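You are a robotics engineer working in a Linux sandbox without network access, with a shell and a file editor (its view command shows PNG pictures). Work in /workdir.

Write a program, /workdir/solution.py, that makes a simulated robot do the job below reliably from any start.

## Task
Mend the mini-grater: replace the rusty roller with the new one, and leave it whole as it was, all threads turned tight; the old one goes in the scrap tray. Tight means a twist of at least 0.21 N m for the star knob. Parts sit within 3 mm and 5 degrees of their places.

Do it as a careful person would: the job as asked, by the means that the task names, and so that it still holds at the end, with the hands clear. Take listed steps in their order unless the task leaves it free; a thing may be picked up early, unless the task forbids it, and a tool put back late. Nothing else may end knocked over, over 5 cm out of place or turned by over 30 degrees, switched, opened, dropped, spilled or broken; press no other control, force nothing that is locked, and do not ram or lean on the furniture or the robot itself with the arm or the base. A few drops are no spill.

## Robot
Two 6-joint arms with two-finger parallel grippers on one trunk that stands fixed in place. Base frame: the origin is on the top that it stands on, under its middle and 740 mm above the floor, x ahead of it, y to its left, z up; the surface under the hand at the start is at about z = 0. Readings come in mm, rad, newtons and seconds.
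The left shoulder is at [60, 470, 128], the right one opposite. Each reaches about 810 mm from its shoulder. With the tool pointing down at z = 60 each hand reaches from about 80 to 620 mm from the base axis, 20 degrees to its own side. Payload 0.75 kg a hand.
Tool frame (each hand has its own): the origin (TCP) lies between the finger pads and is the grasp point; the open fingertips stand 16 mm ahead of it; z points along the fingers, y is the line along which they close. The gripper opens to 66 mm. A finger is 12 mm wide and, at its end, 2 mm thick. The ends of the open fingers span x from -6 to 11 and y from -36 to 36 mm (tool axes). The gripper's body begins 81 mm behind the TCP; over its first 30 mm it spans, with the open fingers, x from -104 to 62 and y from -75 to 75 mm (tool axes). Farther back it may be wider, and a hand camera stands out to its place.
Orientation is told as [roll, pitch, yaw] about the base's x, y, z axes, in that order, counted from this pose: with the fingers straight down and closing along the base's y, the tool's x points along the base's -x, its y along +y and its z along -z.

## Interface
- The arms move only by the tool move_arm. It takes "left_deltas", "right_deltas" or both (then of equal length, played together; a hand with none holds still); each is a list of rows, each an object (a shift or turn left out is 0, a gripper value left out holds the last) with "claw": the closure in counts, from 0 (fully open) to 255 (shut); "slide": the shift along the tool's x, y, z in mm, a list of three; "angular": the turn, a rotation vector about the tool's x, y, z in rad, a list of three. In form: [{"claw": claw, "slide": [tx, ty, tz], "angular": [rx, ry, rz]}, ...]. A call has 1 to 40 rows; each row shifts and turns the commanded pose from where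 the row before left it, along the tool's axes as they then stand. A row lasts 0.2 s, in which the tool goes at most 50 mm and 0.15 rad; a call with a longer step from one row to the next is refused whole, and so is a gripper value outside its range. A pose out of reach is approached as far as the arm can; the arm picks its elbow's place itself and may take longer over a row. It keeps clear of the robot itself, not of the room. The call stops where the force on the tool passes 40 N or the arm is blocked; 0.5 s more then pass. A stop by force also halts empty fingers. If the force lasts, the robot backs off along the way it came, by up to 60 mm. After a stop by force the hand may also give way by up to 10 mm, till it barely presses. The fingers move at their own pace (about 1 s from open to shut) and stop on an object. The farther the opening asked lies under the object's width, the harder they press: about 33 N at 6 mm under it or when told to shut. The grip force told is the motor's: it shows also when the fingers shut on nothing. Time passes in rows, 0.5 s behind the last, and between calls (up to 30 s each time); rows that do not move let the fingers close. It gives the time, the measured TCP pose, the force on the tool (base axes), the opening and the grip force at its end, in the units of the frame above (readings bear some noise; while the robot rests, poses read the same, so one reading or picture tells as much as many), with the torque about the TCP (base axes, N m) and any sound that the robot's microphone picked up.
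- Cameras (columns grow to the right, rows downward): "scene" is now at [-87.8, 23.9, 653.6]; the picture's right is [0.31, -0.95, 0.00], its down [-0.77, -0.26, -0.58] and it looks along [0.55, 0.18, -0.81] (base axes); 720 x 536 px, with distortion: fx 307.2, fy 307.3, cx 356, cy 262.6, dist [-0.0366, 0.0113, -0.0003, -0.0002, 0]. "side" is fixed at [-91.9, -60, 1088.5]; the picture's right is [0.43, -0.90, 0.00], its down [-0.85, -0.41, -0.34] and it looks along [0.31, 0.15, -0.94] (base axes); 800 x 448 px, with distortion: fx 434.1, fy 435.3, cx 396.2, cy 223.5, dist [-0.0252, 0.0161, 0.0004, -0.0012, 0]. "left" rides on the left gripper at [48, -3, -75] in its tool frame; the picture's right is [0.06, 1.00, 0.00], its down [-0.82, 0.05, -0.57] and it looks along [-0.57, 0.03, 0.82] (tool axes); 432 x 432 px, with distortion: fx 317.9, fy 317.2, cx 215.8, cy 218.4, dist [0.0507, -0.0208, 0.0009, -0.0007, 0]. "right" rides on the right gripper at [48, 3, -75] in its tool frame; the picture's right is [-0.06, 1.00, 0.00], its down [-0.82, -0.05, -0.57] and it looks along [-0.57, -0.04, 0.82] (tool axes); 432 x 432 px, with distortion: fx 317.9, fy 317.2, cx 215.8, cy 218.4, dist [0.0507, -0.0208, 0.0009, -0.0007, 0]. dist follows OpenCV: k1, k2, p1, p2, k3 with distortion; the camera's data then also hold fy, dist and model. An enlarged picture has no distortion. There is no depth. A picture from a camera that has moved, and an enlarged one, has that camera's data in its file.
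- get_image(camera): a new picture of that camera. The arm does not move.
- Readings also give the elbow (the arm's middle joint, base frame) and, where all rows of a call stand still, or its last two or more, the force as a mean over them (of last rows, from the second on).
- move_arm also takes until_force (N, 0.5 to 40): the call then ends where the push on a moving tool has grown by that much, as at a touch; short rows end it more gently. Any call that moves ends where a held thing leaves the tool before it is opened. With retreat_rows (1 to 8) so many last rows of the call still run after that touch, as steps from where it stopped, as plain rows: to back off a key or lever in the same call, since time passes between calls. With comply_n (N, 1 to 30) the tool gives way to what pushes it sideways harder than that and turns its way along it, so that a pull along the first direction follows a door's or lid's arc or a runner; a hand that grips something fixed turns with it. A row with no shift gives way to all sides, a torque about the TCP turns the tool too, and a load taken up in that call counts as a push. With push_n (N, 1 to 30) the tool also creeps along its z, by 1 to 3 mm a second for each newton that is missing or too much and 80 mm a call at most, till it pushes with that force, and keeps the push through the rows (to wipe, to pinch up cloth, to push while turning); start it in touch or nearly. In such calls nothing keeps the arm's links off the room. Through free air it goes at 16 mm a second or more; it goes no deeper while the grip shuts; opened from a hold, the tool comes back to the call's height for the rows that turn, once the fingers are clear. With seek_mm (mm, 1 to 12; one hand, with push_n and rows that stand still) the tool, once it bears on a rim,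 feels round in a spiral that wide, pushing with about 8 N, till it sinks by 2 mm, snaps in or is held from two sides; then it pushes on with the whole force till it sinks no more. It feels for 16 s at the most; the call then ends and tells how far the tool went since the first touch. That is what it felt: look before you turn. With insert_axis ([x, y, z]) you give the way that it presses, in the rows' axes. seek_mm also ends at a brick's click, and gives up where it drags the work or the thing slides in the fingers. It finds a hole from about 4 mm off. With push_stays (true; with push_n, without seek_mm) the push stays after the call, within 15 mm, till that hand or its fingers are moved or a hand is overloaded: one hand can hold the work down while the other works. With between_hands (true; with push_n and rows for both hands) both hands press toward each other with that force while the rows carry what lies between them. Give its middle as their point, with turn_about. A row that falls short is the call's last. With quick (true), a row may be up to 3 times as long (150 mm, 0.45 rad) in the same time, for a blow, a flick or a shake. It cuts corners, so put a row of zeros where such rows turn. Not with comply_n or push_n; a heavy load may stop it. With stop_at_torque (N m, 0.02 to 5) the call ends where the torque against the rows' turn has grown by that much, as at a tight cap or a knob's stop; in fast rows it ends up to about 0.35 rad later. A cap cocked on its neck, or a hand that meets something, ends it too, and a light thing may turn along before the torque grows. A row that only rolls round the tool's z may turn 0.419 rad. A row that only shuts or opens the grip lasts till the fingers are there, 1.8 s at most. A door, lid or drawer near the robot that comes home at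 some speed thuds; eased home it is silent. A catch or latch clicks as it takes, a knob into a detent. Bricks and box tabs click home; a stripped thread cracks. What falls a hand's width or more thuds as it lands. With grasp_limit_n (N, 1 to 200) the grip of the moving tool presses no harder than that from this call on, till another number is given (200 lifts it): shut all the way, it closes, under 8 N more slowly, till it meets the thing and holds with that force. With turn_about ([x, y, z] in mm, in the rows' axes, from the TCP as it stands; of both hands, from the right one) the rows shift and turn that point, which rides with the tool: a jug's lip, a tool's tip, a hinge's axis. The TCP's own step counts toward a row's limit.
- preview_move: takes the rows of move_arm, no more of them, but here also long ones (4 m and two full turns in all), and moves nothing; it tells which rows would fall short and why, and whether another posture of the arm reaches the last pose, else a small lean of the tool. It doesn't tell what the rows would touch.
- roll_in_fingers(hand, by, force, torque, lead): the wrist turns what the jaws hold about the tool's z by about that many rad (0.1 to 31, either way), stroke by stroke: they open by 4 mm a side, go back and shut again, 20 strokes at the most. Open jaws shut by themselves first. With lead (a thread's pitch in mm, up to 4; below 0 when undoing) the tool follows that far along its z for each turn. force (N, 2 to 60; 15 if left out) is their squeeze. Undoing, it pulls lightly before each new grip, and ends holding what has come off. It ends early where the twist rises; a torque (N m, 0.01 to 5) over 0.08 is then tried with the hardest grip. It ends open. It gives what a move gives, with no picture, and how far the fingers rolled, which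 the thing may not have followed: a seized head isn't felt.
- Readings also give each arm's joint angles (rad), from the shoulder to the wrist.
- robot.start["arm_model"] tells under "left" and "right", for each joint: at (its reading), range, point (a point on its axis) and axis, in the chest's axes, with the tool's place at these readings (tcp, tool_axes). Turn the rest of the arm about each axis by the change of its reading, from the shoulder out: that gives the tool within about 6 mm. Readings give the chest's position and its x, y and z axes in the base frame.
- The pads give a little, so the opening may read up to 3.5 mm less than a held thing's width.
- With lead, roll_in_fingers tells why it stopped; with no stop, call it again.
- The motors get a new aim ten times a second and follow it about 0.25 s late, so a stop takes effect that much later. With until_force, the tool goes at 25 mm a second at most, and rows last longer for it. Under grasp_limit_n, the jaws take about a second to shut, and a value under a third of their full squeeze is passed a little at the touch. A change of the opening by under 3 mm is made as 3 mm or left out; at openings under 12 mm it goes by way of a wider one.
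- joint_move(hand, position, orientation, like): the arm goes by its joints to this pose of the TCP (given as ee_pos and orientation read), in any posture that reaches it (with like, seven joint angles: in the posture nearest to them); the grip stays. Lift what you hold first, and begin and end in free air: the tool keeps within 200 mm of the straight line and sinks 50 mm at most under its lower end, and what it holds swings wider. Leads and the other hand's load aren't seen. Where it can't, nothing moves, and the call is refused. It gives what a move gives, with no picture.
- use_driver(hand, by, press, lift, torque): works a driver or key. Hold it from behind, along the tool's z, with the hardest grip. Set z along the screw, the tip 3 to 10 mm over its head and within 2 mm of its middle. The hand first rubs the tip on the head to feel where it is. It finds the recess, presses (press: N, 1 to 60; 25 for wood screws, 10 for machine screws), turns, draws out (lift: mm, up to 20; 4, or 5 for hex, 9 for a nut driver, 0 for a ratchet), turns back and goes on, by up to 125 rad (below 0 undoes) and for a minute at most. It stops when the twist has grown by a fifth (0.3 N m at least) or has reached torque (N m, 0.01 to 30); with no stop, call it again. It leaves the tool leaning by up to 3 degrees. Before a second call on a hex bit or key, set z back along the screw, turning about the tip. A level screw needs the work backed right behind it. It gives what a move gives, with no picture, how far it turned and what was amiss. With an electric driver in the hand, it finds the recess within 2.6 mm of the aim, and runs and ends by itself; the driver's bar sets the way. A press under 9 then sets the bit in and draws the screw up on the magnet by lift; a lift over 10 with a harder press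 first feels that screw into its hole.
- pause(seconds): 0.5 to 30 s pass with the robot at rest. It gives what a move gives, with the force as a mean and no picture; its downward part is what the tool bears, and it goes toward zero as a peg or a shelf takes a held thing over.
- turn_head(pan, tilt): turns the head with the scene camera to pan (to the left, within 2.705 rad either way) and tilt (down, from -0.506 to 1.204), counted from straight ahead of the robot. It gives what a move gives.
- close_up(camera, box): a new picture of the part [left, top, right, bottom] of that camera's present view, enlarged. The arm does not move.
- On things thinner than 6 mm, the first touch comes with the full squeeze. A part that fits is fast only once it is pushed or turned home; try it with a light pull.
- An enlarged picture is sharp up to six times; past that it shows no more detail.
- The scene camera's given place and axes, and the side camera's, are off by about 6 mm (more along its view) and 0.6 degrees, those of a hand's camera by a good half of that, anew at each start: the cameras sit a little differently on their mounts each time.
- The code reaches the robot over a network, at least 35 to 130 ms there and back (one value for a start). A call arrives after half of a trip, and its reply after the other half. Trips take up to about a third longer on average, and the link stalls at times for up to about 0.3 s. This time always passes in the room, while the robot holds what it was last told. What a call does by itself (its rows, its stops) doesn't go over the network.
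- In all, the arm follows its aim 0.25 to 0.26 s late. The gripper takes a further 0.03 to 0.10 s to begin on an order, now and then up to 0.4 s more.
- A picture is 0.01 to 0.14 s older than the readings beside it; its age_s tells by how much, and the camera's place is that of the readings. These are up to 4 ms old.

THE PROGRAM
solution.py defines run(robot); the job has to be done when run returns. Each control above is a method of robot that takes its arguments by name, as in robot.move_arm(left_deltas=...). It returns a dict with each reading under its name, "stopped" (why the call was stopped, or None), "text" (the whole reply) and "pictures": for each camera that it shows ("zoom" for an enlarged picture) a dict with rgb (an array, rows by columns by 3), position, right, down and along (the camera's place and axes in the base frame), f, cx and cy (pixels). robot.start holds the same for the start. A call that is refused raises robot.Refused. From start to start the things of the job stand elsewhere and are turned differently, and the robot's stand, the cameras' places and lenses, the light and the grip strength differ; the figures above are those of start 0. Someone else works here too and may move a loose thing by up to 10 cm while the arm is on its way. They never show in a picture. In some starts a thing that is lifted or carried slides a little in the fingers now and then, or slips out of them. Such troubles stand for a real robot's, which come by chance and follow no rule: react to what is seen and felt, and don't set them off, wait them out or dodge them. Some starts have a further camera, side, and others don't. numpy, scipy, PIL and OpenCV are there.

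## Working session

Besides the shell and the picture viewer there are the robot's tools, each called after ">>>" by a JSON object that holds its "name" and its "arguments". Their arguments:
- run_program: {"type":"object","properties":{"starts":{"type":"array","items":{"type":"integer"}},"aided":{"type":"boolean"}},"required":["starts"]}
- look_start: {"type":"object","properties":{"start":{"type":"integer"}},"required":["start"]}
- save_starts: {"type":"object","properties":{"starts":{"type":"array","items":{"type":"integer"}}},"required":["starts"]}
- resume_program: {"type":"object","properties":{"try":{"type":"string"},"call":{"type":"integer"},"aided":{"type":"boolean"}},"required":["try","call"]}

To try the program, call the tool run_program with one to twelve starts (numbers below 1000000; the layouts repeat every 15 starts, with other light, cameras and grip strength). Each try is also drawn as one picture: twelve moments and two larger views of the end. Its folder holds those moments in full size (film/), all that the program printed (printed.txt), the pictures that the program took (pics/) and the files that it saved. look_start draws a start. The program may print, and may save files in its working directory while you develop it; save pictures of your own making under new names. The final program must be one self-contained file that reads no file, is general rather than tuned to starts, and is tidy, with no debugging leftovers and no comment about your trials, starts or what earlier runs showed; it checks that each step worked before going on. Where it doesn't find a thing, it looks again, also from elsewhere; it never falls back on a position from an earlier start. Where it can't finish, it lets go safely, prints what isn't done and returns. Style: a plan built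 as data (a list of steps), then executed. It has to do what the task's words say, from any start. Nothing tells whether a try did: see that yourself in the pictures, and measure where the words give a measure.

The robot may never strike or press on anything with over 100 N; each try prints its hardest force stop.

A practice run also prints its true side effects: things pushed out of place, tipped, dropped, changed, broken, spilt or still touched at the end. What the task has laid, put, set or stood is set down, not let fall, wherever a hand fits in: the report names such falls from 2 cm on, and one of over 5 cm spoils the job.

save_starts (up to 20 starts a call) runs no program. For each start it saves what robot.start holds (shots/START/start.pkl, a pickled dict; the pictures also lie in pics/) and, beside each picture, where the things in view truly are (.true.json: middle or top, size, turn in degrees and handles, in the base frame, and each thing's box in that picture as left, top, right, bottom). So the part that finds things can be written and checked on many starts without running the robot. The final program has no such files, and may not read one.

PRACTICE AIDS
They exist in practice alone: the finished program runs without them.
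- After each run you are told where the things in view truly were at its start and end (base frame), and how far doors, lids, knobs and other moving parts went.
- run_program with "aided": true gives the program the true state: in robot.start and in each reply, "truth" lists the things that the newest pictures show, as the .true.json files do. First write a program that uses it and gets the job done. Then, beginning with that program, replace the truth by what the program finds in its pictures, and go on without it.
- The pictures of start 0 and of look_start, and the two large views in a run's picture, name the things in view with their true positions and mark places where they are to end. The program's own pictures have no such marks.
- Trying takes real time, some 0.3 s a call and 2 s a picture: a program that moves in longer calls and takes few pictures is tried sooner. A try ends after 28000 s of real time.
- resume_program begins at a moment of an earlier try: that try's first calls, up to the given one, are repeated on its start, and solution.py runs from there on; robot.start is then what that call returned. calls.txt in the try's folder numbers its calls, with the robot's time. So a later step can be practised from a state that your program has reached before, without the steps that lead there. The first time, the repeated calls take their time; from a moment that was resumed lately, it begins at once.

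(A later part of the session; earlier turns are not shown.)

View /workdir/pics/scenes0.png

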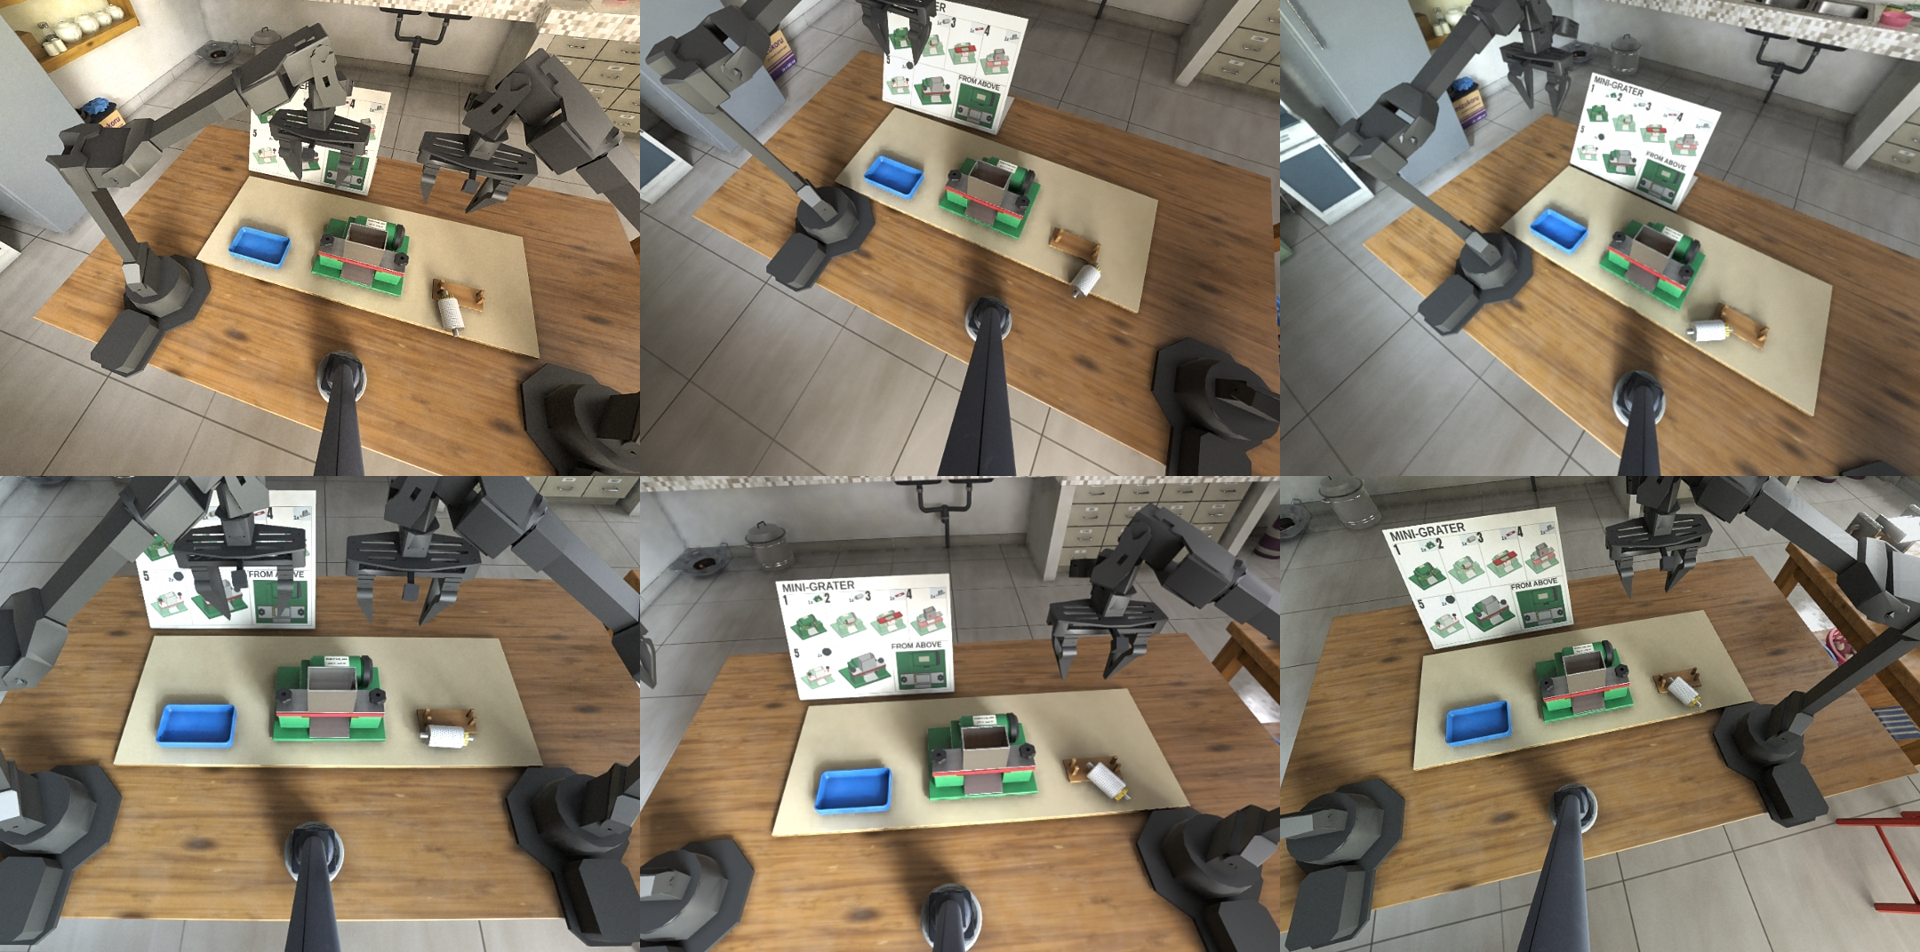

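View /workdir/pics/scenes1.png

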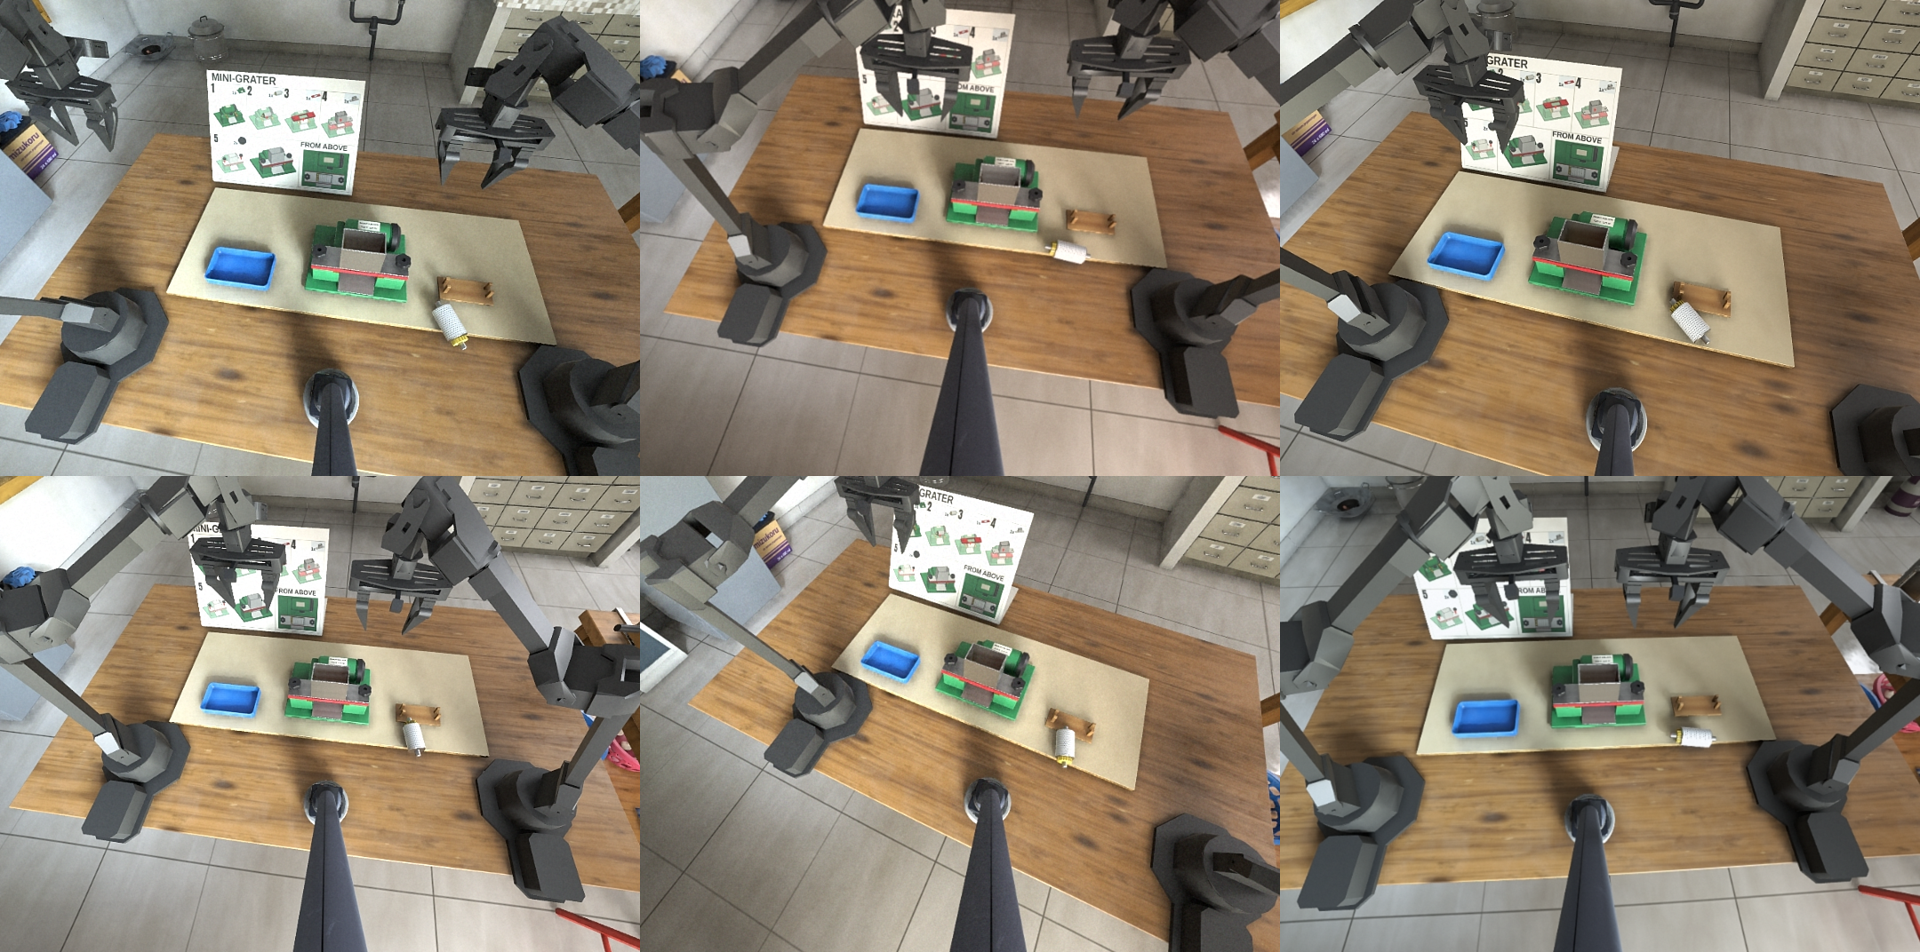

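```bash
cd /workdir; cat > solution.py <<'E'
def run(robot):
    r=robot.close_up(camera='scene',box=[225,70,420,220]); print(r['text'], r['pictures'].keys(), r['pictures']['zoom']['rgb'].shape, {k:v for k,v in r['pictures']['zoom'].items() if k!='rgb'})
    r=robot.close_up(camera='scene',box=[230,80,320,160])
    r=robot.close_up(camera='scene',box=[310,90,420,160])
    r=robot.close_up(camera='scene',box=[230,140,340,220])
    r=robot.close_up(camera='scene',box=[320,150,420,220])
    r=robot.close_up(camera='scene',box=[335,235,475,350])
    r=robot.close_up(camera='scene',box=[470,300,570,400])
    r=robot.get_image(camera='right'); print(r['text'], r.keys())
    r=robot.move_arm(right_deltas=[{'slide':[0,0,10]}]); print(r['text'], r.keys(), r['pictures'].keys())
E
```

```text
(no output)
```

>>> {"name": "run_program", "arguments": {"starts": [6], "aided": true}}

```text
start 6: the program ran to its end; ended at 1 s after 9 calls; force stops 0; side effects: none; picture: runs/002_start6/film.png
truly, at the start (base frame, mm): new roller middle [172.0, -231.0, 33.0], turned 26.0 degrees; red bearing clamp middle [265.0, -30.0, 86.0], turned -90.0 degrees; steel hopper middle [265.0, -30.0, 128.0], turned -90.0 degrees; star knob middle [265.0, 58.0, 104.0], turned -90.0 degrees; star knob middle [265.0, -118.0, 104.0], turned -90.0 degrees; rusty roller middle [266.0, -30.0, 74.0], turned -90.0 degrees; scrap tray top [245.0, 240.0, 16.0], turned -90.0 degrees; green grater frame middle [307.0, -30.0, 60.0], turned -90.0 degrees; roller rest middle [265.0, -280.0, 29.0], turned -90.0 degrees; beige work board middle [335.0, -30.0, 6.0], turned -90.0 degrees; scrap tray middle [245.0, 240.0, 25.0], turned -90.0 degrees
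truly, at the end (base frame, mm): new roller middle [172.0, -231.0, 33.0], turned 26.0 degrees; red bearing clamp middle [265.0, -30.0, 86.0], turned -90.0 degrees; steel hopper middle [265.0, -30.0, 128.0], turned -90.0 degrees; star knob middle [265.0, 58.0, 104.0], turned -90.0 degrees; star knob middle [265.0, -118.0, 104.0], turned -90.0 degrees; rusty roller middle [266.0, -30.0, 74.0], turned -90.0 degrees; scrap tray top [245.0, 240.0, 16.0], turned -90.0 degrees; green grater frame middle [307.0, -30.0, 60.0], turned -90.0 degrees; roller rest middle [265.0, -280.0, 29.0], turned -90.0 degrees; beige work board middle [335.0, -30.0, 6.0], turned -90.0 degrees; scrap tray middle [245.0, 240.0, 25.0], turned -90.0 degrees
3.54 times; it has an f, cx and cy of its own dict_keys(['zoom']) (540, 720, 3) {'position': array([-83.3,  11.6, 655.4]), 'right': array([ 0.1497, -0.9887,  0.    ]), 'down': array([-0.7905, -0.1197, -0.6006]), 'along': array([ 0.5938,  0.0899, -0.7996]), 'f': 1220.1, 'cx': 480.4, 'cy': 690.7, 'age_s': 0.11}
taken dict_keys(['stopped', 'text', 'taken', 'truth', 'pictures'])
time_s: 1.4
left_ee_pos: [300.3, 469.8, 326.0]
left_orientation: [0.002, 0.009, 0.0]
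left_wrist_force: [-0.8, 0.4, -0.7]
left_moment: [-0.08, -0.29, -0.03]
left_width: 66.0
left_gripper_force: 0.1
left_joint angles: [0.003, -0.335, 0.0, 1.585, -0.003, 1.902, 0.002]
left_elbow: [18.0, 470.0, 430.9]
right_ee_pos: [309.5, -175.0, 303.3]
right_orientation: [-0.019, 0.012, 0.0]
right_wrist_force: [11.7, 13.0, 12.1]
right_moment: [-0.26, 0.23, 0.04]
right_width: 66.0
right_gripper_force: 0.1
right_joint angles: [0.871, 0.152, 0.0, 1.124, -0.003, 1.89, 0.867]
right_elbow: [127.1, -390.0, 416.0]
right joints allow a turn about the tool's z of: [2.094, -3.84]
chest position: [-0.1, 0.0, 128.0]
chest axes: [[1.0, 0.0, 0.0], [0.0, 1.0, 0.0], [0.0, 0.0, 1.0]]
head pan, tilt: [0.15, 0.927] dict_keys(['stopped', 'text', 'time_s', 'left_ee_pos', 'left_orientation', 'left_wrist_force', 'left_moment', 'left_width', 'left_gripper_force', 'left_joint angles', 'left_elbow', 'right_ee_pos', 'right_orientation', 'right_wrist_force', 'right_moment', 'right_width', 'right_gripper_force', 'right_joint angles', 'right_elbow', "right joints allow a turn about the tool's z of", 'chest position', 'chest axes', 'head pan, tilt', 'truth', 'pictures']) dict_keys([])
```

```bash
cd /workdir; ls -R runs/002_start6; cat runs/002_start6/calls.txt
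```

```text
runs/002_start6:
calls.txt
film
film.png
pics
printed.txt
solution.py

runs/002_start6/film:
00_0s.png
01_0s.png
02_0s.png
03_0s.png
04_0s.png
05_0s.png
06_1s.png
07_1s.png
08_1s.png
09_1s.png
10_1s.png
11_1s.png

runs/002_start6/pics:
000_left.json
000_left.png
000_right.json
000_right.png
000_scene.json
000_scene.png
000_side.json
000_side.png
001_zoom.json
001_zoom.png
002_zoom.json
002_zoom.png
003_zoom.json
003_zoom.png
004_zoom.json
004_zoom.png
005_zoom.json
005_zoom.png
006_zoom.json
006_zoom.png
007_zoom.json
007_zoom.png
008_right.json
008_right.png
1 0.1 s close_up
2 0.1 s close_up
3 0.2 s close_up
4 0.3 s close_up
5 0.4 s close_up
6 0.4 s close_up
7 0.5 s close_up
8 0.6 s get_image
9 1.4 s move_arm
```

View /workdir/runs/002_start6/pics/001_zoom.png

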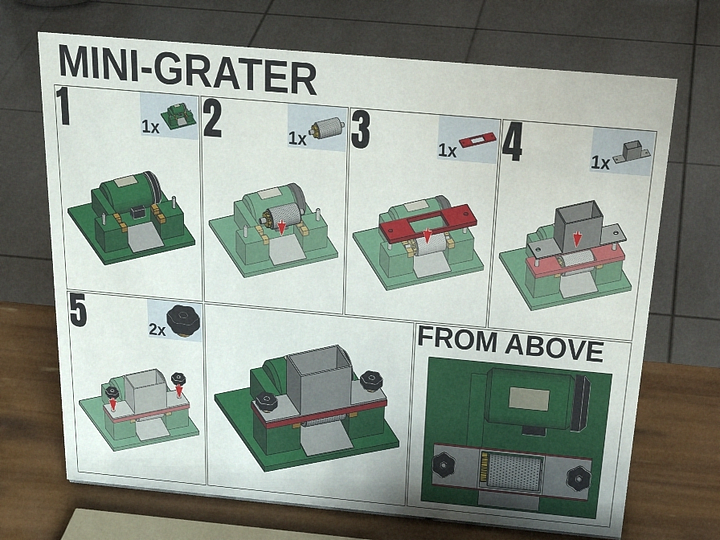

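View /workdir/runs/002_start6/pics/006_zoom.png

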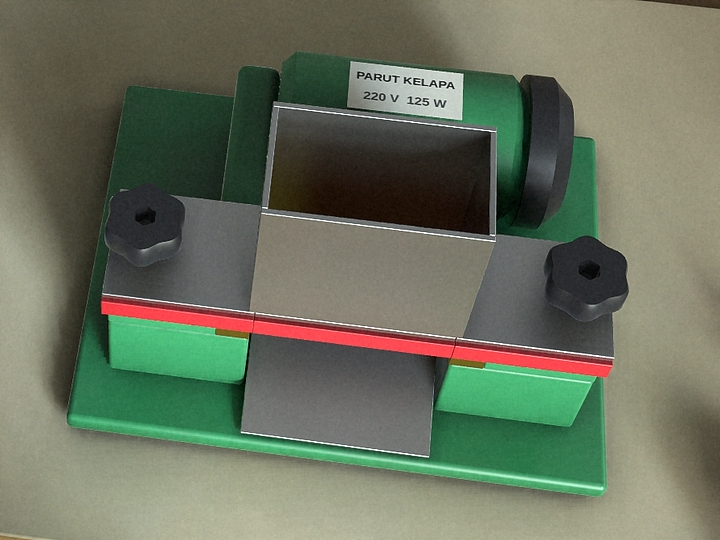

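View /workdir/runs/002_start6/pics/007_zoom.png

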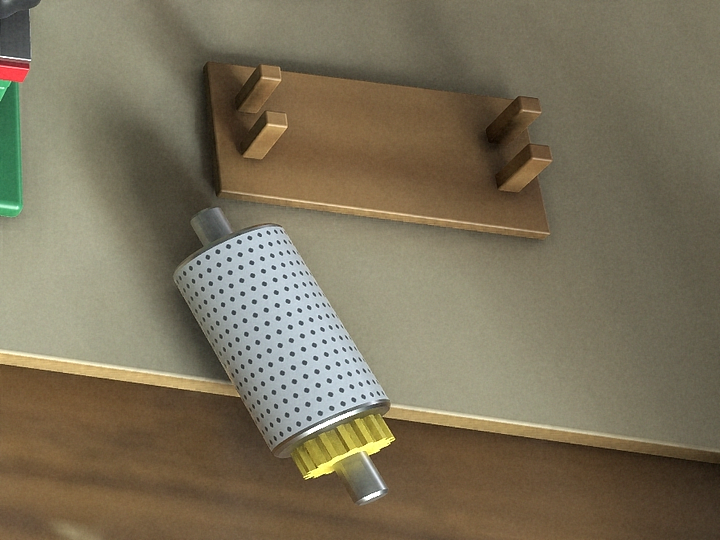

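View /workdir/runs/002_start6/pics/005_zoom.png

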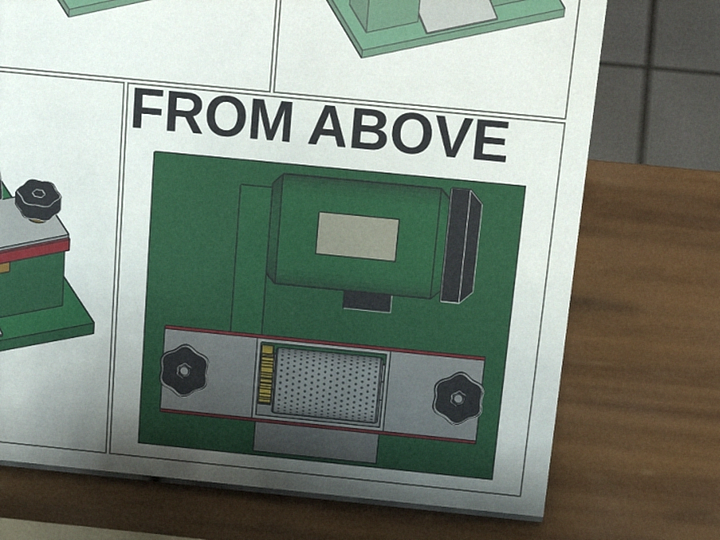

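View /workdir/runs/002_start6/pics/002_zoom.png

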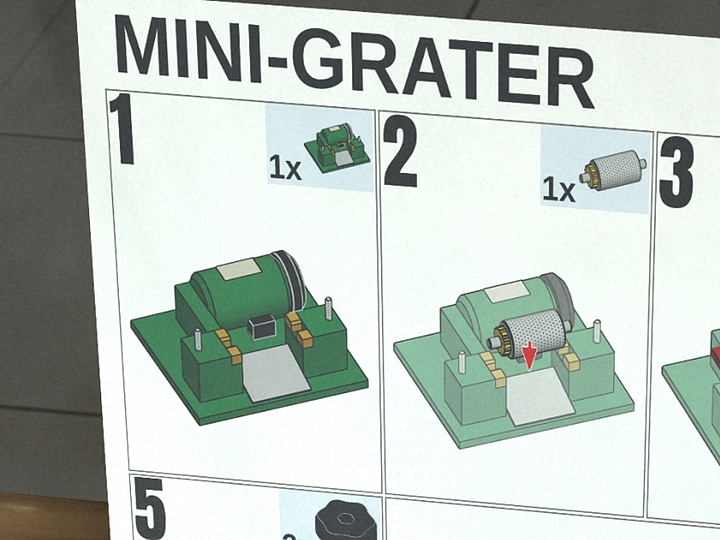

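```bash
cd /workdir; mkdir -p dev; cat > solution.py <<'E'
import numpy as np
from scipy.spatial.transform import Rotation as Rot
np.set_printoptions(precision=2,suppress=True,linewidth=150)
R0=np.diag([-1.,1,-1])
def pose(r,h):
    return np.array(r[h+'_ee_pos']), Rot.from_euler('xyz',r[h+'_orientation']).as_matrix()@R0
def run(robot):
    h='right'
    r=robot.start
    p,R=pose(r,h); pc,Rc=p.copy(),R.copy()
    def show(tag,r):
        p,R=pose(r,h)
        print(tag,'t',r['time_s'],'cmd',pc,'meas-cmd',p-pc,'rot',np.degrees(Rot.from_matrix(R@Rc.T).as_rotvec()),'F',r[h+'_wrist_force'],r['stopped'])
    def mv(d,n=1,tag='',**kw):
        nonlocal pc
        d=np.array(d,float)
        r=robot.move_arm(right_deltas=[{'slide':list(Rc.T@d/n)}]*n,**kw); pc=pc+d; show(tag+str(d),r); return r
    mv([0,0,0]); mv([0,0,0])
    mv([0,0,-10]); mv([0,0,0]); mv([0,0,0])
    mv([0,0,10]); mv([0,0,0])
    mv([-40,0,-100],4); mv([0,0,0]); show('pause',robot.pause(seconds=3))
    for ax in range(3):
        for s in (1,-1):
            for i in range(8):
                d=np.zeros(3); d[ax]=s*1.5; mv(d)
    for ax in range(3):
        for s in (1,-1,-1,1):
            d=np.zeros(3); d[ax]=s*20; mv(d,2)
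    for s in (1,-1,-1,1):
        mv([0,0,20*s],10,'slow')
E
```

```text
(no output)
```

>>> {"name": "run_program", "arguments": {"starts": [6], "aided": true}}

```text
start 6: the program ran to its end; ended at 70 s after 74 calls; force stops 0; side effects: none; picture: runs/003_start6/film.png
truly, at the start (base frame, mm): new roller middle [172.0, -231.0, 33.0], turned 26.0 degrees; red bearing clamp middle [265.0, -30.0, 86.0], turned -90.0 degrees; steel hopper middle [265.0, -30.0, 128.0], turned -90.0 degrees; star knob middle [265.0, 58.0, 104.0], turned -90.0 degrees; star knob middle [265.0, -118.0, 104.0], turned -90.0 degrees; rusty roller middle [266.0, -30.0, 74.0], turned -90.0 degrees; scrap tray top [245.0, 240.0, 16.0], turned -90.0 degrees; green grater frame middle [307.0, -30.0, 60.0], turned -90.0 degrees; roller rest middle [265.0, -280.0, 29.0], turned -90.0 degrees; beige work board middle [335.0, -30.0, 6.0], turned -90.0 degrees; scrap tray middle [245.0, 240.0, 25.0], turned -90.0 degrees
truly, at the end (base frame, mm): new roller middle [172.0, -231.0, 33.0], turned 26.0 degrees; red bearing clamp middle [265.0, -30.0, 86.0], turned -90.0 degrees; steel hopper middle [265.0, -30.0, 128.0], turned -90.0 degrees; star knob middle [265.0, 58.0, 104.0], turned -90.0 degrees; star knob middle [265.0, -118.0, 104.0], turned -90.0 degrees; rusty roller middle [266.0, -30.0, 74.0], turned -90.0 degrees; scrap tray top [245.0, 240.0, 16.0], turned -90.0 degrees; green grater frame middle [307.0, -30.0, 60.0], turned -90.0 degrees; roller rest middle [265.0, -280.0, 29.0], turned -90.0 degrees; beige work board middle [335.0, -30.0, 6.0], turned -90.0 degrees; scrap tray middle [245.0, 240.0, 25.0], turned -90.0 degrees
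 -1.5] t 45.6 cmd [ 268.2 -176.2  221.3] meas-cmd [ 0.2  1.3 -4. ] rot [-0.74  0.17  0.01] F [8.3, 12.6, 7.1] None
[ 0.   0.  -1.5] t 46.4 cmd [ 268.2 -176.2  219.8] meas-cmd [ 0.6  1.8 -3.4] rot [-0.63  0.06  0.  ] F [8.7, 11.3, 6.6] None
[ 0.   0.  -1.5] t 47.1 cmd [ 268.2 -176.2  218.3] meas-cmd [ 0.6  1.5 -2.7] rot [-0.63  0.06  0.  ] F [8.0, 10.8, 5.3] None
[ 0.   0.  -1.5] t 47.9 cmd [ 268.2 -176.2  216.8] meas-cmd [ 0.5  1.3 -3.3] rot [-0.63  0.06  0.  ] F [8.5, 13.1, 7.1] None
[20.  0.  0.] t 48.9 cmd [ 288.2 -176.2  216.8] meas-cmd [-2.1 -1.7  0.9] rot [ 0.06 -0.29 -0.  ] F [-9.9, -11.7, -8.8] None
[-20.   0.   0.] t 49.8 cmd [ 268.2 -176.2  216.8] meas-cmd [ 2.9  0.8 -5.6] rot [-0.86  0.34  0.07] F [10.7, 13.5, 6.7] None
[-20.   0.   0.] t 50.8 cmd [ 248.2 -176.2  216.8] meas-cmd [ 2.9  1.6 -5.3] rot [-0.86  0.23  0.01] F [8.9, 14.1, 6.8] None
[20.  0.  0.] t 51.7 cmd [ 268.2 -176.2  216.8] meas-cmd [-3.3 -2.6 -0.6] rot [-0.11 -0.29  0.  ] F [-9.6, -12.1, -7.9] None
[ 0. 20.  0.] t 52.7 cmd [ 268.2 -156.2  216.8] meas-cmd [-1.1 -3.4  0.4] rot [ 0.06 -0.4   0.11] F [-6.8, -13.3, -8.9] None
[  0. -20.   0.] t 53.7 cmd [ 268.2 -176.2  216.8] meas-cmd [ 0.1  3.6 -4.4] rot [-0.86  0.23  0.01] F [9.0, 14.3, 6.8] None
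[  0. -20.   0.] t 54.6 cmd [ 268.2 -196.2  216.8] meas-cmd [ 0.5  3.  -3.9] rot [-0.74  0.17  0.01] F [8.8, 12.9, 6.9] None
[ 0. 20.  0.] t 55.6 cmd [ 268.2 -176.2  216.8] meas-cmd [ 0.2 -2.5  0.4] rot [ 0.06 -0.34  0.11] F [-6.4, -12.6, -7.3] None
[ 0.  0. 20.] t 56.5 cmd [ 268.2 -176.2  236.8] meas-cmd [-0.5 -2.5 -0.9] rot [-0.11 -0.23  0.12] F [-6.9, -10.9, -9.2] None
[  0.   0. -20.] t 57.5 cmd [ 268.2 -176.2  216.8] meas-cmd [-0.4 -1.3  3. ] rot [ 0.06 -0.4   0.11] F [5.1, 5.5, 7.8] None
[  0.   0. -20.] t 58.5 cmd [ 268.2 -176.2  196.8] meas-cmd [-0.4 -1.2  5.4] rot [ 0.23 -0.52  0.11] F [3.3, 4.4, 6.7] None
[ 0.  0. 20.] t 59.4 cmd [ 268.2 -176.2  216.8] meas-cmd [-1.3 -1.9 -0.3] rot [-0.17 -0.17  0.12] F [-7.6, -10.4, -8.8] None
slow[ 0.  0. 20.] t 62.0 cmd [ 268.2 -176.2  236.8] meas-cmd [-1.2 -1.7 -1.7] rot [-0.17 -0.17  0.12] F [-6.6, -10.2, -9.2] None
slow[  0.   0. -20.] t 64.6 cmd [ 268.2 -176.2  216.8] meas-cmd [0.4 0.2 5.3] rot [ 0.4  -0.57  0.11] F [3.4, 2.2, 8.2] None
slow[  0.   0. -20.] t 67.2 cmd [ 268.2 -176.2  196.8] meas-cmd [-0.1 -0.5  5. ] rot [ 0.4  -0.57  0.11] F [3.5, 3.1, 6.7] None
slow[ 0.  0. 20.] t 69.7 cmd [ 268.2 -176.2  216.8] meas-cmd [-1.5 -1.9 -2. ] rot [-0.23 -0.11  0.12] F [-6.5, -10.5, -9.3] None
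```

```bash
cd /workdir; head -56 runs/003_start6/printed.txt | sed 's/None//; s/  */ /g'
```

```text
[0. 0. 0.] t 0.8 cmd [ 308.2 -176.2 316.8] meas-cmd [ 0.5 -0.4 0. ] rot [-0.23 -0.11 0. ] F [-3.5, -4.7, -6.1] 
[0. 0. 0.] t 1.5 cmd [ 308.2 -176.2 316.8] meas-cmd [ 0.5 -0.3 0.1] rot [-0.23 -0.11 0. ] F [-2.8, -4.3, -4.5] 
[ 0. 0. -10.] t 2.3 cmd [ 308.2 -176.2 306.8] meas-cmd [ 1.6 1.8 -3. ] rot [-0.52 0.23 0. ] F [10.4, 11.1, 12.0] 
[0. 0. 0.] t 3.1 cmd [ 308.2 -176.2 306.8] meas-cmd [ 1.7 1.8 -4.1] rot [-0.52 0.23 0.12] F [12.4, 11.7, 11.4] 
[0. 0. 0.] t 3.8 cmd [ 308.2 -176.2 306.8] meas-cmd [ 1.6 1.8 -4.2] rot [-0.63 0.17 0.12] F [10.9, 11.1, 10.2] 
[ 0. 0. 10.] t 4.6 cmd [ 308.2 -176.2 316.8] meas-cmd [ 0. -0.2 -3.7] rot [-0.46 -0. 0.12] F [-8.9, -9.7, -13.2] 
[0. 0. 0.] t 5.4 cmd [ 308.2 -176.2 316.8] meas-cmd [ 0. -0.3 -3.2] rot [-0.46 -0. 0. ] F [-8.4, -9.6, -11.9] 
[ -40. 0. -100.] t 6.7 cmd [ 268.2 -176.2 216.8] meas-cmd [ 3.3 2.3 -2.8] rot [-0.86 0.29 0.12] F [9.5, 13.1, 7.0] 
[0. 0. 0.] t 7.5 cmd [ 268.2 -176.2 216.8] meas-cmd [ 2.5 2.1 -3.9] rot [-0.86 0.29 0.12] F [10.5, 13.1, 6.8] 
pause t 11.1 cmd [ 268.2 -176.2 216.8] meas-cmd [ 2.1 1.8 -4.1] rot [-0.86 0.29 0.12] F [8.7, 10.1, 4.2] 
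[1.5 0. 0. ] t 11.8 cmd [ 269.7 -176.2 216.8] meas-cmd [ 0.5 1.8 -4. ] rot [-0.86 0.29 0.12] F [4.4, 7.1, 2.3] 
[1.5 0. 0. ] t 12.6 cmd [ 271.2 -176.2 216.8] meas-cmd [-0.3 1.6 -3.7] rot [-0.86 0.17 0.12] F [4.0, 6.6, 0.2] 
[1.5 0. 0. ] t 13.3 cmd [ 272.7 -176.2 216.8] meas-cmd [-0.6 0.8 -3.6] rot [-0.74 0.17 0.01] F [1.2, 3.9, 0.0] 
[1.5 0. 0. ] t 14.1 cmd [ 274.2 -176.2 216.8] meas-cmd [-1. 0.1 -3.5] rot [-0.74 0.17 0.01] F [0.0, 1.8, -2.5] 
[1.5 0. 0. ] t 14.9 cmd [ 275.7 -176.2 216.8] meas-cmd [-1.8 -0.1 -3.4] rot [-0.74 0.17 0.01] F [-2.4, -1.9, -3.4] 
[1.5 0. 0. ] t 15.6 cmd [ 277.2 -176.2 216.8] meas-cmd [-1.8 -1. -3.1] rot [-0.63 0.17 0.01] F [-5.8, -5.3, -5.4] 
[1.5 0. 0. ] t 16.4 cmd [ 278.7 -176.2 216.8] meas-cmd [-2.5 -1.5 -2.8] rot [-0.63 0.11 0.01] F [-6.4, -6.9, -5.7] 
[1.5 0. 0. ] t 17.1 cmd [ 280.2 -176.2 216.8] meas-cmd [-2.4 -1.8 -1.9] rot [-0.46 -0. 0. ] F [-8.3, -9.1, -7.6] 
[-1.5 0. 0. ] t 17.9 cmd [ 278.7 -176.2 216.8] meas-cmd [-0.8 -1.7 -1.8] rot [-0.46 -0. 0. ] F [-2.7, -2.4, -2.1] 
[-1.5 0. 0. ] t 18.7 cmd [ 277.2 -176.2 216.8] meas-cmd [ 0.1 -0.7 -1.7] rot [-0.34 -0. 0. ] F [2.0, 1.9, 1.7] 
[-1.5 0. 0. ] t 19.4 cmd [ 275.7 -176.2 216.8] meas-cmd [ 1.2 -0.5 -1.4] rot [-0.34 -0. 0. ] F [1.9, 0.3, 0.6] 
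[-1.5 0. 0. ] t 20.2 cmd [ 274.2 -176.2 216.8] meas-cmd [ 2. -0.2 -1.7] rot [-0.34 -0.11 0. ] F [3.9, 4.1, 1.4] 
[-1.5 0. 0. ] t 21.0 cmd [ 272.7 -176.2 216.8] meas-cmd [ 2. 0.1 -2.2] rot [-0.46 -0. 0. ] F [9.5, 10.6, 5.5] 
[-1.5 0. 0. ] t 21.7 cmd [ 271.2 -176.2 216.8] meas-cmd [ 1.9 0.9 -3. ] rot [-0.57 0.11 0.12] F [8.9, 11.4, 6.6] 
[-1.5 0. 0. ] t 22.5 cmd [ 269.7 -176.2 216.8] meas-cmd [ 2.5 0.5 -4.1] rot [-0.75 0.23 0.12] F [9.2, 11.4, 7.2] 
[-1.5 0. 0. ] t 23.3 cmd [ 268.2 -176.2 216.8] meas-cmd [ 1.6 1.2 -6. ] rot [-0.86 0.29 0.12] F [10.6, 13.0, 6.1] 
[0. 1.5 0. ] t 24.0 cmd [ 268.2 -174.7 216.8] meas-cmd [ 0.7 0.3 -5.9] rot [-0.86 0.29 0.12] F [5.1, 4.2, -1.3] 
[0. 1.5 0. ] t 24.8 cmd [ 268.2 -173.2 216.8] meas-cmd [ 0.6 -1. -5.7] rot [-0.86 0.29 0.12] F [-2.3, -6.0, -8.2] 
[0. 1.5 0. ] t 25.6 cmd [ 268.2 -171.7 216.8] meas-cmd [ 0. -2. -5.4] rot [-0.86 0.17 0.12] F [-3.8, -6.7, -8.6] 
[0. 1.5 0. ] t 26.3 cmd [ 268.2 -170.2 216.8] meas-cmd [ 0. -2.1 -3.2] rot [-0.52 -0. 0. ] F [-5.3, -9.6, -8.2] 
[0. 1.5 0. ] t 27.1 cmd [ 268.2 -168.7 216.8] meas-cmd [-0.7 -2.2 -2.4] rot [-0.34 -0.06 0. ] F [-6.2, -11.0, -8.9] 
[0. 1.5 0. ] t 27.8 cmd [ 268.2 -167.2 216.8] meas-cmd [-0.3 -2.7 -0.8] rot [-0.17 -0.17 0. ] F [-6.6, -11.6, -7.8] 
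[0. 1.5 0. ] t 28.6 cmd [ 268.2 -165.7 216.8] meas-cmd [-1. -3. 0.1] rot [-0.06 -0.29 0. ] F [-7.5, -12.8, -8.6] 
[0. 1.5 0. ] t 29.4 cmd [ 268.2 -164.2 216.8] meas-cmd [-1. -3.3 0.9] rot [ 0.06 -0.4 -0. ] F [-7.8, -13.3, -7.9] 
[ 0. -1.5 0. ] t 30.1 cmd [ 268.2 -165.7 216.8] meas-cmd [-1. -1.5 1. ] rot [ 0.06 -0.4 -0. ] F [-3.3, -5.7, -2.8] 
[ 0. -1.5 0. ] t 30.9 cmd [ 268.2 -167.2 216.8] meas-cmd [-1. 0. 1.] rot [ 0.06 -0.4 -0. ] F [-2.8, -2.7, -0.8] 
[ 0. -1.5 0. ] t 31.7 cmd [ 268.2 -168.7 216.8] meas-cmd [0.2 1.2 1.2] rot [ 0.06 -0.4 -0. ] F [2.1, 5.2, 3.9] 
[ 0. -1.5 0. ] t 32.4 cmd [ 268.2 -170.2 216.8] meas-cmd [0.5 2.2 0.8] rot [-0.06 -0.29 0. ] F [5.4, 8.4, 6.5] 
[ 0. -1.5 0. ] t 33.2 cmd [ 268.2 -171.7 216.8] meas-cmd [-0.2 1.7 -2.4] rot [-0.46 -0. 0. ] F [6.3, 11.0, 7.3] 
[ 0. -1.5 0. ] t 34.0 cmd [ 268.2 -173.2 216.8] meas-cmd [ 0.4 2. -3.2] rot [-0.57 -0. 0. ] F [7.6, 11.6, 7.1] 
[ 0. -1.5 0. ] t 34.7 cmd [ 268.2 -174.7 216.8] meas-cmd [ 1.4 1.9 -4.3] rot [-0.74 0.11 0.01] F [8.2, 13.2, 5.5] 
[ 0. -1.5 0. ] t 35.5 cmd [ 268.2 -176.2 216.8] meas-cmd [ 1.1 2.6 -5.2] rot [-0.86 0.23 0.01] F [9.4, 13.7, 7.0] 
[0. 0. 1.5] t 36.2 cmd [ 268.2 -176.2 218.3] meas-cmd [ 1.1 2.5 -6.8] rot [-0.86 0.23 0.01] F [5.4, 10.2, 1.9] 
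[0. 0. 1.5] t 37.0 cmd [ 268.2 -176.2 219.8] meas-cmd [ 0.7 1.9 -7.9] rot [-0.92 0.4 0.01] F [3.7, 4.3, -4.6] 
[0. 0. 1.5] t 37.8 cmd [ 268.2 -176.2 221.3] meas-cmd [ 0.2 1.1 -9.3] rot [-1.15 0.52 0.01] F [-1.1, -0.9, -8.4] 
[0. 0. 1.5] t 38.5 cmd [ 268.2 -176.2 222.8] meas-cmd [ 0. 0.4 -10.1] rot [-1.2 0.63 0.02] F [-1.7, -1.3, -8.8] 
[0. 0. 1.5] t 39.3 cmd [ 268.2 -176.2 224.3] meas-cmd [-0.2 0.4 -9.7] rot [-1.32 0.57 0.02] F [-0.7, -1.6, -9.5] 
[0. 0. 1.5] t 40.1 cmd [ 268.2 -176.2 225.8] meas-cmd [-0.3 0.4 -9.8] rot [-1.32 0.57 0.02] F [-1.0, -0.8, -10.5] 
[0. 0. 1.5] t 40.8 cmd [ 268.2 -176.2 227.3] meas-cmd [ -0.3 0.5 -10. ] rot [-1.32 0.57 0.02] F [-1.0, -1.1, -9.9] 
[0. 0. 1.5] t 41.6 cmd [ 268.2 -176.2 228.8] meas-cmd [ -0.4 0.3 -10.7] rot [-1.2 0.52 0.01] F [1.8, 0.6, -8.4] 
[ 0. 0. -1.5] t 42.4 cmd [ 268.2 -176.2 227.3] meas-cmd [-0.6 0. -8.4] rot [-1.2 0.52 0.01] F [4.2, 5.1, -2.3] 
[ 0. 0. -1.5] t 43.1 cmd [ 268.2 -176.2 225.8] meas-cmd [-0.6 0.1 -6.7] rot [-1.15 0.52 0.01] F [0.2, 0.6, -4.3] 
[ 0. 0. -1.5] t 43.9 cmd [ 268.2 -176.2 224.3] meas-cmd [ 0.3 1.2 -5.1] rot [-0.8 0.23 0.01] F [6.9, 9.5, 4.8] 
[ 0. 0. -1.5] t 44.8 cmd [ 268.2 -176.2 222.8] meas-cmd [ 0.4 1.4 -3.7] rot [-0.74 0.17 0.01] F [7.0, 11.3, 5.7] 
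[ 0. 0. -1.5] t 45.6 cmd [ 268.2 -176.2 221.3] meas-cmd [ 0.2 1.3 -4. ] rot [-0.74 0.17 0.01] F [8.3, 12.6, 7.1] 
[ 0. 0. -1.5] t 46.4 cmd [ 268.2 -176.2 219.8] meas-cmd [ 0.6 1.8 -3.4] rot [-0.63 0.06 0. ] F [8.7, 11.3, 6.6] 
```

```bash
cd /workdir; cat > dev/base0.py <<'E'
import numpy as np, pickle
from scipy.spatial.transform import Rotation as Rot
np.set_printoptions(precision=2,suppress=True,linewidth=150)
R0=np.diag([-1.,1,-1])
def rv(v): return Rot.from_rotvec(v).as_matrix()
def vr(R): return Rot.from_matrix(R).as_rotvec()
def down(yaw,lean=0): return rv([0,0,np.radians(yaw)])@R0@rv([0,np.radians(lean),0])
def pose(r,h):
    return np.array(r[h+'_ee_pos']), Rot.from_euler('xyz',r[h+'_orientation']).as_matrix()@R0
J6=[0,1,3,4,5,6]
class Kin:
    def __init__(s,start,h):
        m=start['arm_model'][h]; c=np.array([0,0,128.])
        s.q0=np.array(m['at'])[J6]; s.pt=np.array(m['point'])[J6]+c; s.ax=np.array(m['axis'])[J6]
        s.ax/=np.linalg.norm(s.ax,axis=1)[:,None]
        s.p=np.array(m['tcp'])+c; s.R=Rot.from_matrix(np.array(m['tool_axes']).T).as_matrix()
    def fk(s,q,jac=False):
        R=np.eye(3); t=np.zeros(3); A=[];P=[]
        for i in range(6):
            A.append(R@s.ax[i]); P.append(R@s.pt[i]+t)
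            Ri=rv(s.ax[i]*(q[i]-s.q0[i])); t=t+R@(s.pt[i]-Ri@s.pt[i]); R=R@Ri
        p=R@s.p+t
        if jac: return p,R@s.R,np.vstack([np.cross(A,p-np.array(P)).T,np.array(A).T])
        return p,R@s.R
    def ik(s,p,R,q):
        q=np.array(q,float)
        for _ in range(30):
            p1,R1,J=s.fk(q,True); e=np.r_[p-p1,vr(R@R1.T)]
            d=np.linalg.solve(J,e); q+=d*min(1,0.3/max(1e-9,abs(d).max()))
            if abs(d).max()<1e-7: break
        return q
class Arm:
    def __init__(s,robot,h):
        s.robot=robot; s.h=h; s.r=robot.start; s.pc,s.Rc=pose(s.r,h); s.kin=Kin(robot.start,h)
    def q(s): return s.kin.ik(*pose(s.r,s.h),np.array(s.r[s.h+'_joint angles'])[J6])
    def qc(s): return s.kin.ik(s.pc,s.Rc,np.array(s.r[s.h+'_joint angles'])[J6])
    def path(s,poses,claw=None,**kw):
        rows=[]
        for p,R in poses:
            row={'slide':[float(x) for x in s.Rc.T@(p-s.pc)],'angular':[float(x) for x in vr(s.Rc.T@R)]}
            if claw is not None: row['claw']=claw
            rows.append(row); s.pc,s.Rc=np.array(p,float),R
        for i in range(0,len(rows),40):
            s.r=s.robot.move_arm(**{s.h+'_deltas':rows[i:i+40]},**kw)
        if s.r['stopped']: print('STOP',s.r['stopped'])
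        return s.r
    def line(s,p,R,step=30,astep=0.12,**kw):
        p=np.array(p,float); w=vr(R@s.Rc.T); n=int(max(1,np.ceil(np.linalg.norm(p-s.pc)/step),np.ceil(np.linalg.norm(w)/astep)))
        return s.path([(s.pc+(p-s.pc)*k/n,rv(w*k/n)@s.Rc) for k in range(1,n+1)],**kw)
E
cat dev/base0.py > solution.py; cat >> solution.py <<'E'
def run(robot):
    rng=np.random.default_rng(0); log=[]
    a=Arm(robot,'right')
    print(robot.preview_move(right_deltas=[{'slide':[0,300,0]}])['text'])
    print(robot.preview_move(right_deltas=[{'slide':[0,10,0]}])['text'])
    for p,R in [([265,-30,230],down(90)),([265,-130,220],down(60)),([300,-300,120],down(20))]:
        a.line(p,R); qb=a.qc(); d=np.zeros(6)
        for i in range(70):
            if i%10==0: v=rng.choice([-1,1],6)*rng.uniform(0.002,0.006,6)
            d=np.clip(d+v,-.04,.04)
            r=a.path([a.kin.fk(qb+d)]*2)
            log.append(np.r_[qb+d,a.q(),r['right_wrist_force'],r['right_moment']])
    np.save('log.npy',np.array(log))
E
```

```text
(no output)
```

>>> {"name": "run_program", "arguments": {"starts": [6,3]}}

```text
start 6: the program ran to its end; ended at 210 s after 215 calls; force stops 0; side effects: none; picture: runs/004_start6/film.png
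truly, at the start (base frame, mm): new roller middle [172.0, -231.0, 33.0], turned 26.0 degrees; red bearing clamp middle [265.0, -30.0, 86.0], turned -90.0 degrees; steel hopper middle [265.0, -30.0, 128.0], turned -90.0 degrees; star knob middle [265.0, 58.0, 104.0], turned -90.0 degrees; star knob middle [265.0, -118.0, 104.0], turned -90.0 degrees; rusty roller middle [266.0, -30.0, 74.0], turned -90.0 degrees; scrap tray top [245.0, 240.0, 16.0], turned -90.0 degrees; green grater frame middle [307.0, -30.0, 60.0], turned -90.0 degrees; roller rest middle [265.0, -280.0, 29.0], turned -90.0 degrees; beige work board middle [335.0, -30.0, 6.0], turned -90.0 degrees; scrap tray middle [245.0, 240.0, 25.0], turned -90.0 degrees
truly, at the end (base frame, mm): new roller middle [172.0, -231.0, 33.0], turned 26.0 degrees; red bearing clamp middle [265.0, -30.0, 86.0], turned -90.0 degrees; steel hopper middle [265.0, -30.0, 128.0], turned -90.0 degrees; star knob middle [265.0, 58.0, 104.0], turned -90.0 degrees; star knob middle [265.0, -118.0, 104.0], turned -90.0 degrees; rusty roller middle [266.0, -30.0, 74.0], turned -90.0 degrees; scrap tray top [245.0, 240.0, 16.0], turned -90.0 degrees; roller rest middle [265.0, -280.0, 29.0], turned -90.0 degrees; green grater frame middle [307.0, -30.0, 60.0], turned -90.0 degrees; beige work board middle [335.0, -30.0, 6.0], turned -90.0 degrees; scrap tray middle [245.0, 240.0, 25.0], turned -90.0 degrees
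right hand would fall short: row 1 (row 1: joint 5 at its end (1 is at the shoulder); short by 206.0 mm and 0.0 rad; no clear posture reaches the last pose from here)
every row is in reach

start 3: the program ran to its end; ended at 212 s after 215 calls; force stops 0; side effects: none; picture: runs/004_start3/film.png
truly, at the start (base frame, mm): new roller middle [220.0, -265.0, 33.0], turned 86.0 degrees; red bearing clamp middle [265.0, -30.0, 86.0], turned -90.0 degrees; steel hopper middle [265.0, -30.0, 128.0], turned -90.0 degrees; star knob middle [265.0, 58.0, 104.0], turned -90.0 degrees; star knob middle [265.0, -118.0, 104.0], turned -90.0 degrees; rusty roller middle [266.0, -30.0, 74.0], turned -90.0 degrees; scrap tray top [245.0, 240.0, 16.0], turned -90.0 degrees; green grater frame middle [307.0, -30.0, 60.0], turned -90.0 degrees; beige work board middle [335.0, -30.0, 6.0], turned -90.0 degrees; scrap tray middle [245.0, 240.0, 25.0], turned -90.0 degrees; roller rest middle [265.0, -280.0, 29.0], turned -90.0 degrees; grater leaflet middle [635.0, 210.0, 133.0], turned -90.0 degrees
truly, at the end (base frame, mm): new roller middle [220.0, -265.0, 33.0], turned 86.0 degrees; red bearing clamp middle [265.0, -30.0, 86.0], turned -90.0 degrees; steel hopper middle [265.0, -30.0, 128.0], turned -90.0 degrees; star knob middle [265.0, 58.0, 104.0], turned -90.0 degrees; star knob middle [265.0, -118.0, 104.0], turned -90.0 degrees; rusty roller middle [266.0, -30.0, 74.0], turned -90.0 degrees; scrap tray top [245.0, 240.0, 16.0], turned -90.0 degrees; roller rest middle [265.0, -280.0, 29.0], turned -90.0 degrees; green grater frame middle [307.0, -30.0, 60.0], turned -90.0 degrees; beige work board middle [335.0, -30.0, 6.0], turned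 -90.0 degrees; scrap tray middle [245.0, 240.0, 25.0], turned -90.0 degrees; grater leaflet middle [635.0, 210.0, 133.0], turned -90.0 degrees
right hand would fall short: row 1 (row 1: joint 5 at its end (1 is at the shoulder); short by 241.0 mm and 0.0 rad; no clear posture reaches the last pose from here)
every row is in reach
```

```bash
cd /workdir; cat > dev/plot.py <<'E'
import numpy as np, cv2
def plot(panels,fn,cols=2,W=700,H=200):
    rows=(len(panels)+cols-1)//cols
    im=np.full((rows*H,cols*W,3),255,np.uint8)
    C=[(200,0,0),(0,0,220),(0,150,0),(0,140,220),(150,0,150),(80,80,80)]
    for k,(title,curves) in enumerate(panels):
        x0,y0=(k%cols)*W,(k//cols)*H
        cs=[(np.arange(len(c)),np.array(c)) if not isinstance(c,tuple) else c for c in curves]
        xs=np.concatenate([c[0] for c in cs]); ys=np.concatenate([c[1] for c in cs])
        lo,hi=ys.min(),ys.max()+1e-9
        X=lambda x:x0+50+(x-xs.min())/(np.ptp(xs)+1e-9)*(W-60); Y=lambda y:y0+H-10-(y-lo)/(hi-lo)*(H-30)
        if lo<0<hi: cv2.line(im,(x0+50,int(Y(0))),(x0+W-10,int(Y(0))),(190,190,190))
        for i,(x,y) in enumerate(cs):
            P=np.c_[X(x),Y(y)].astype(np.int32)
            if isinstance(curves[i],tuple):
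                for p in P: cv2.circle(im,tuple(map(int,p)),2,C[i%6],-1)
            else: cv2.polylines(im,[P],False,C[i%6],1,cv2.LINE_AA)
        for t,p in ((title,(x0+60,y0+14)),('%.3g'%hi,(x0,y0+24)),('%.3g'%lo,(x0,y0+H-8))): cv2.putText(im,t,p,0,0.45,(0,0,0),1,cv2.LINE_AA)
    cv2.imwrite(fn,im)
E
python3 -c "
import sys; sys.path.insert(0,'dev')
from plot import *
L=np.load('runs/004_start6/log.npy'); M=np.load('runs/004_start3/log.npy')
P=[]
for j in range(6):
    b=np.repeat(L[[0,70,140],j],70); b2=np.repeat(M[[0,70,140],j],70)
    P.append((f'j{j} cmd, meas mrad',[(L[:,j]-b)*1e3,(L[:,6+j]-b)*1e3]))
    P.append((f'j{j} meas-cmd',[(L[:,6+j]-L[:,j])*1e3,(M[:,6+j]-M[:,j])*1e3]))
plot(P,'pics/p.png',W=800,H=180)
"
```

```text
(no output)
```

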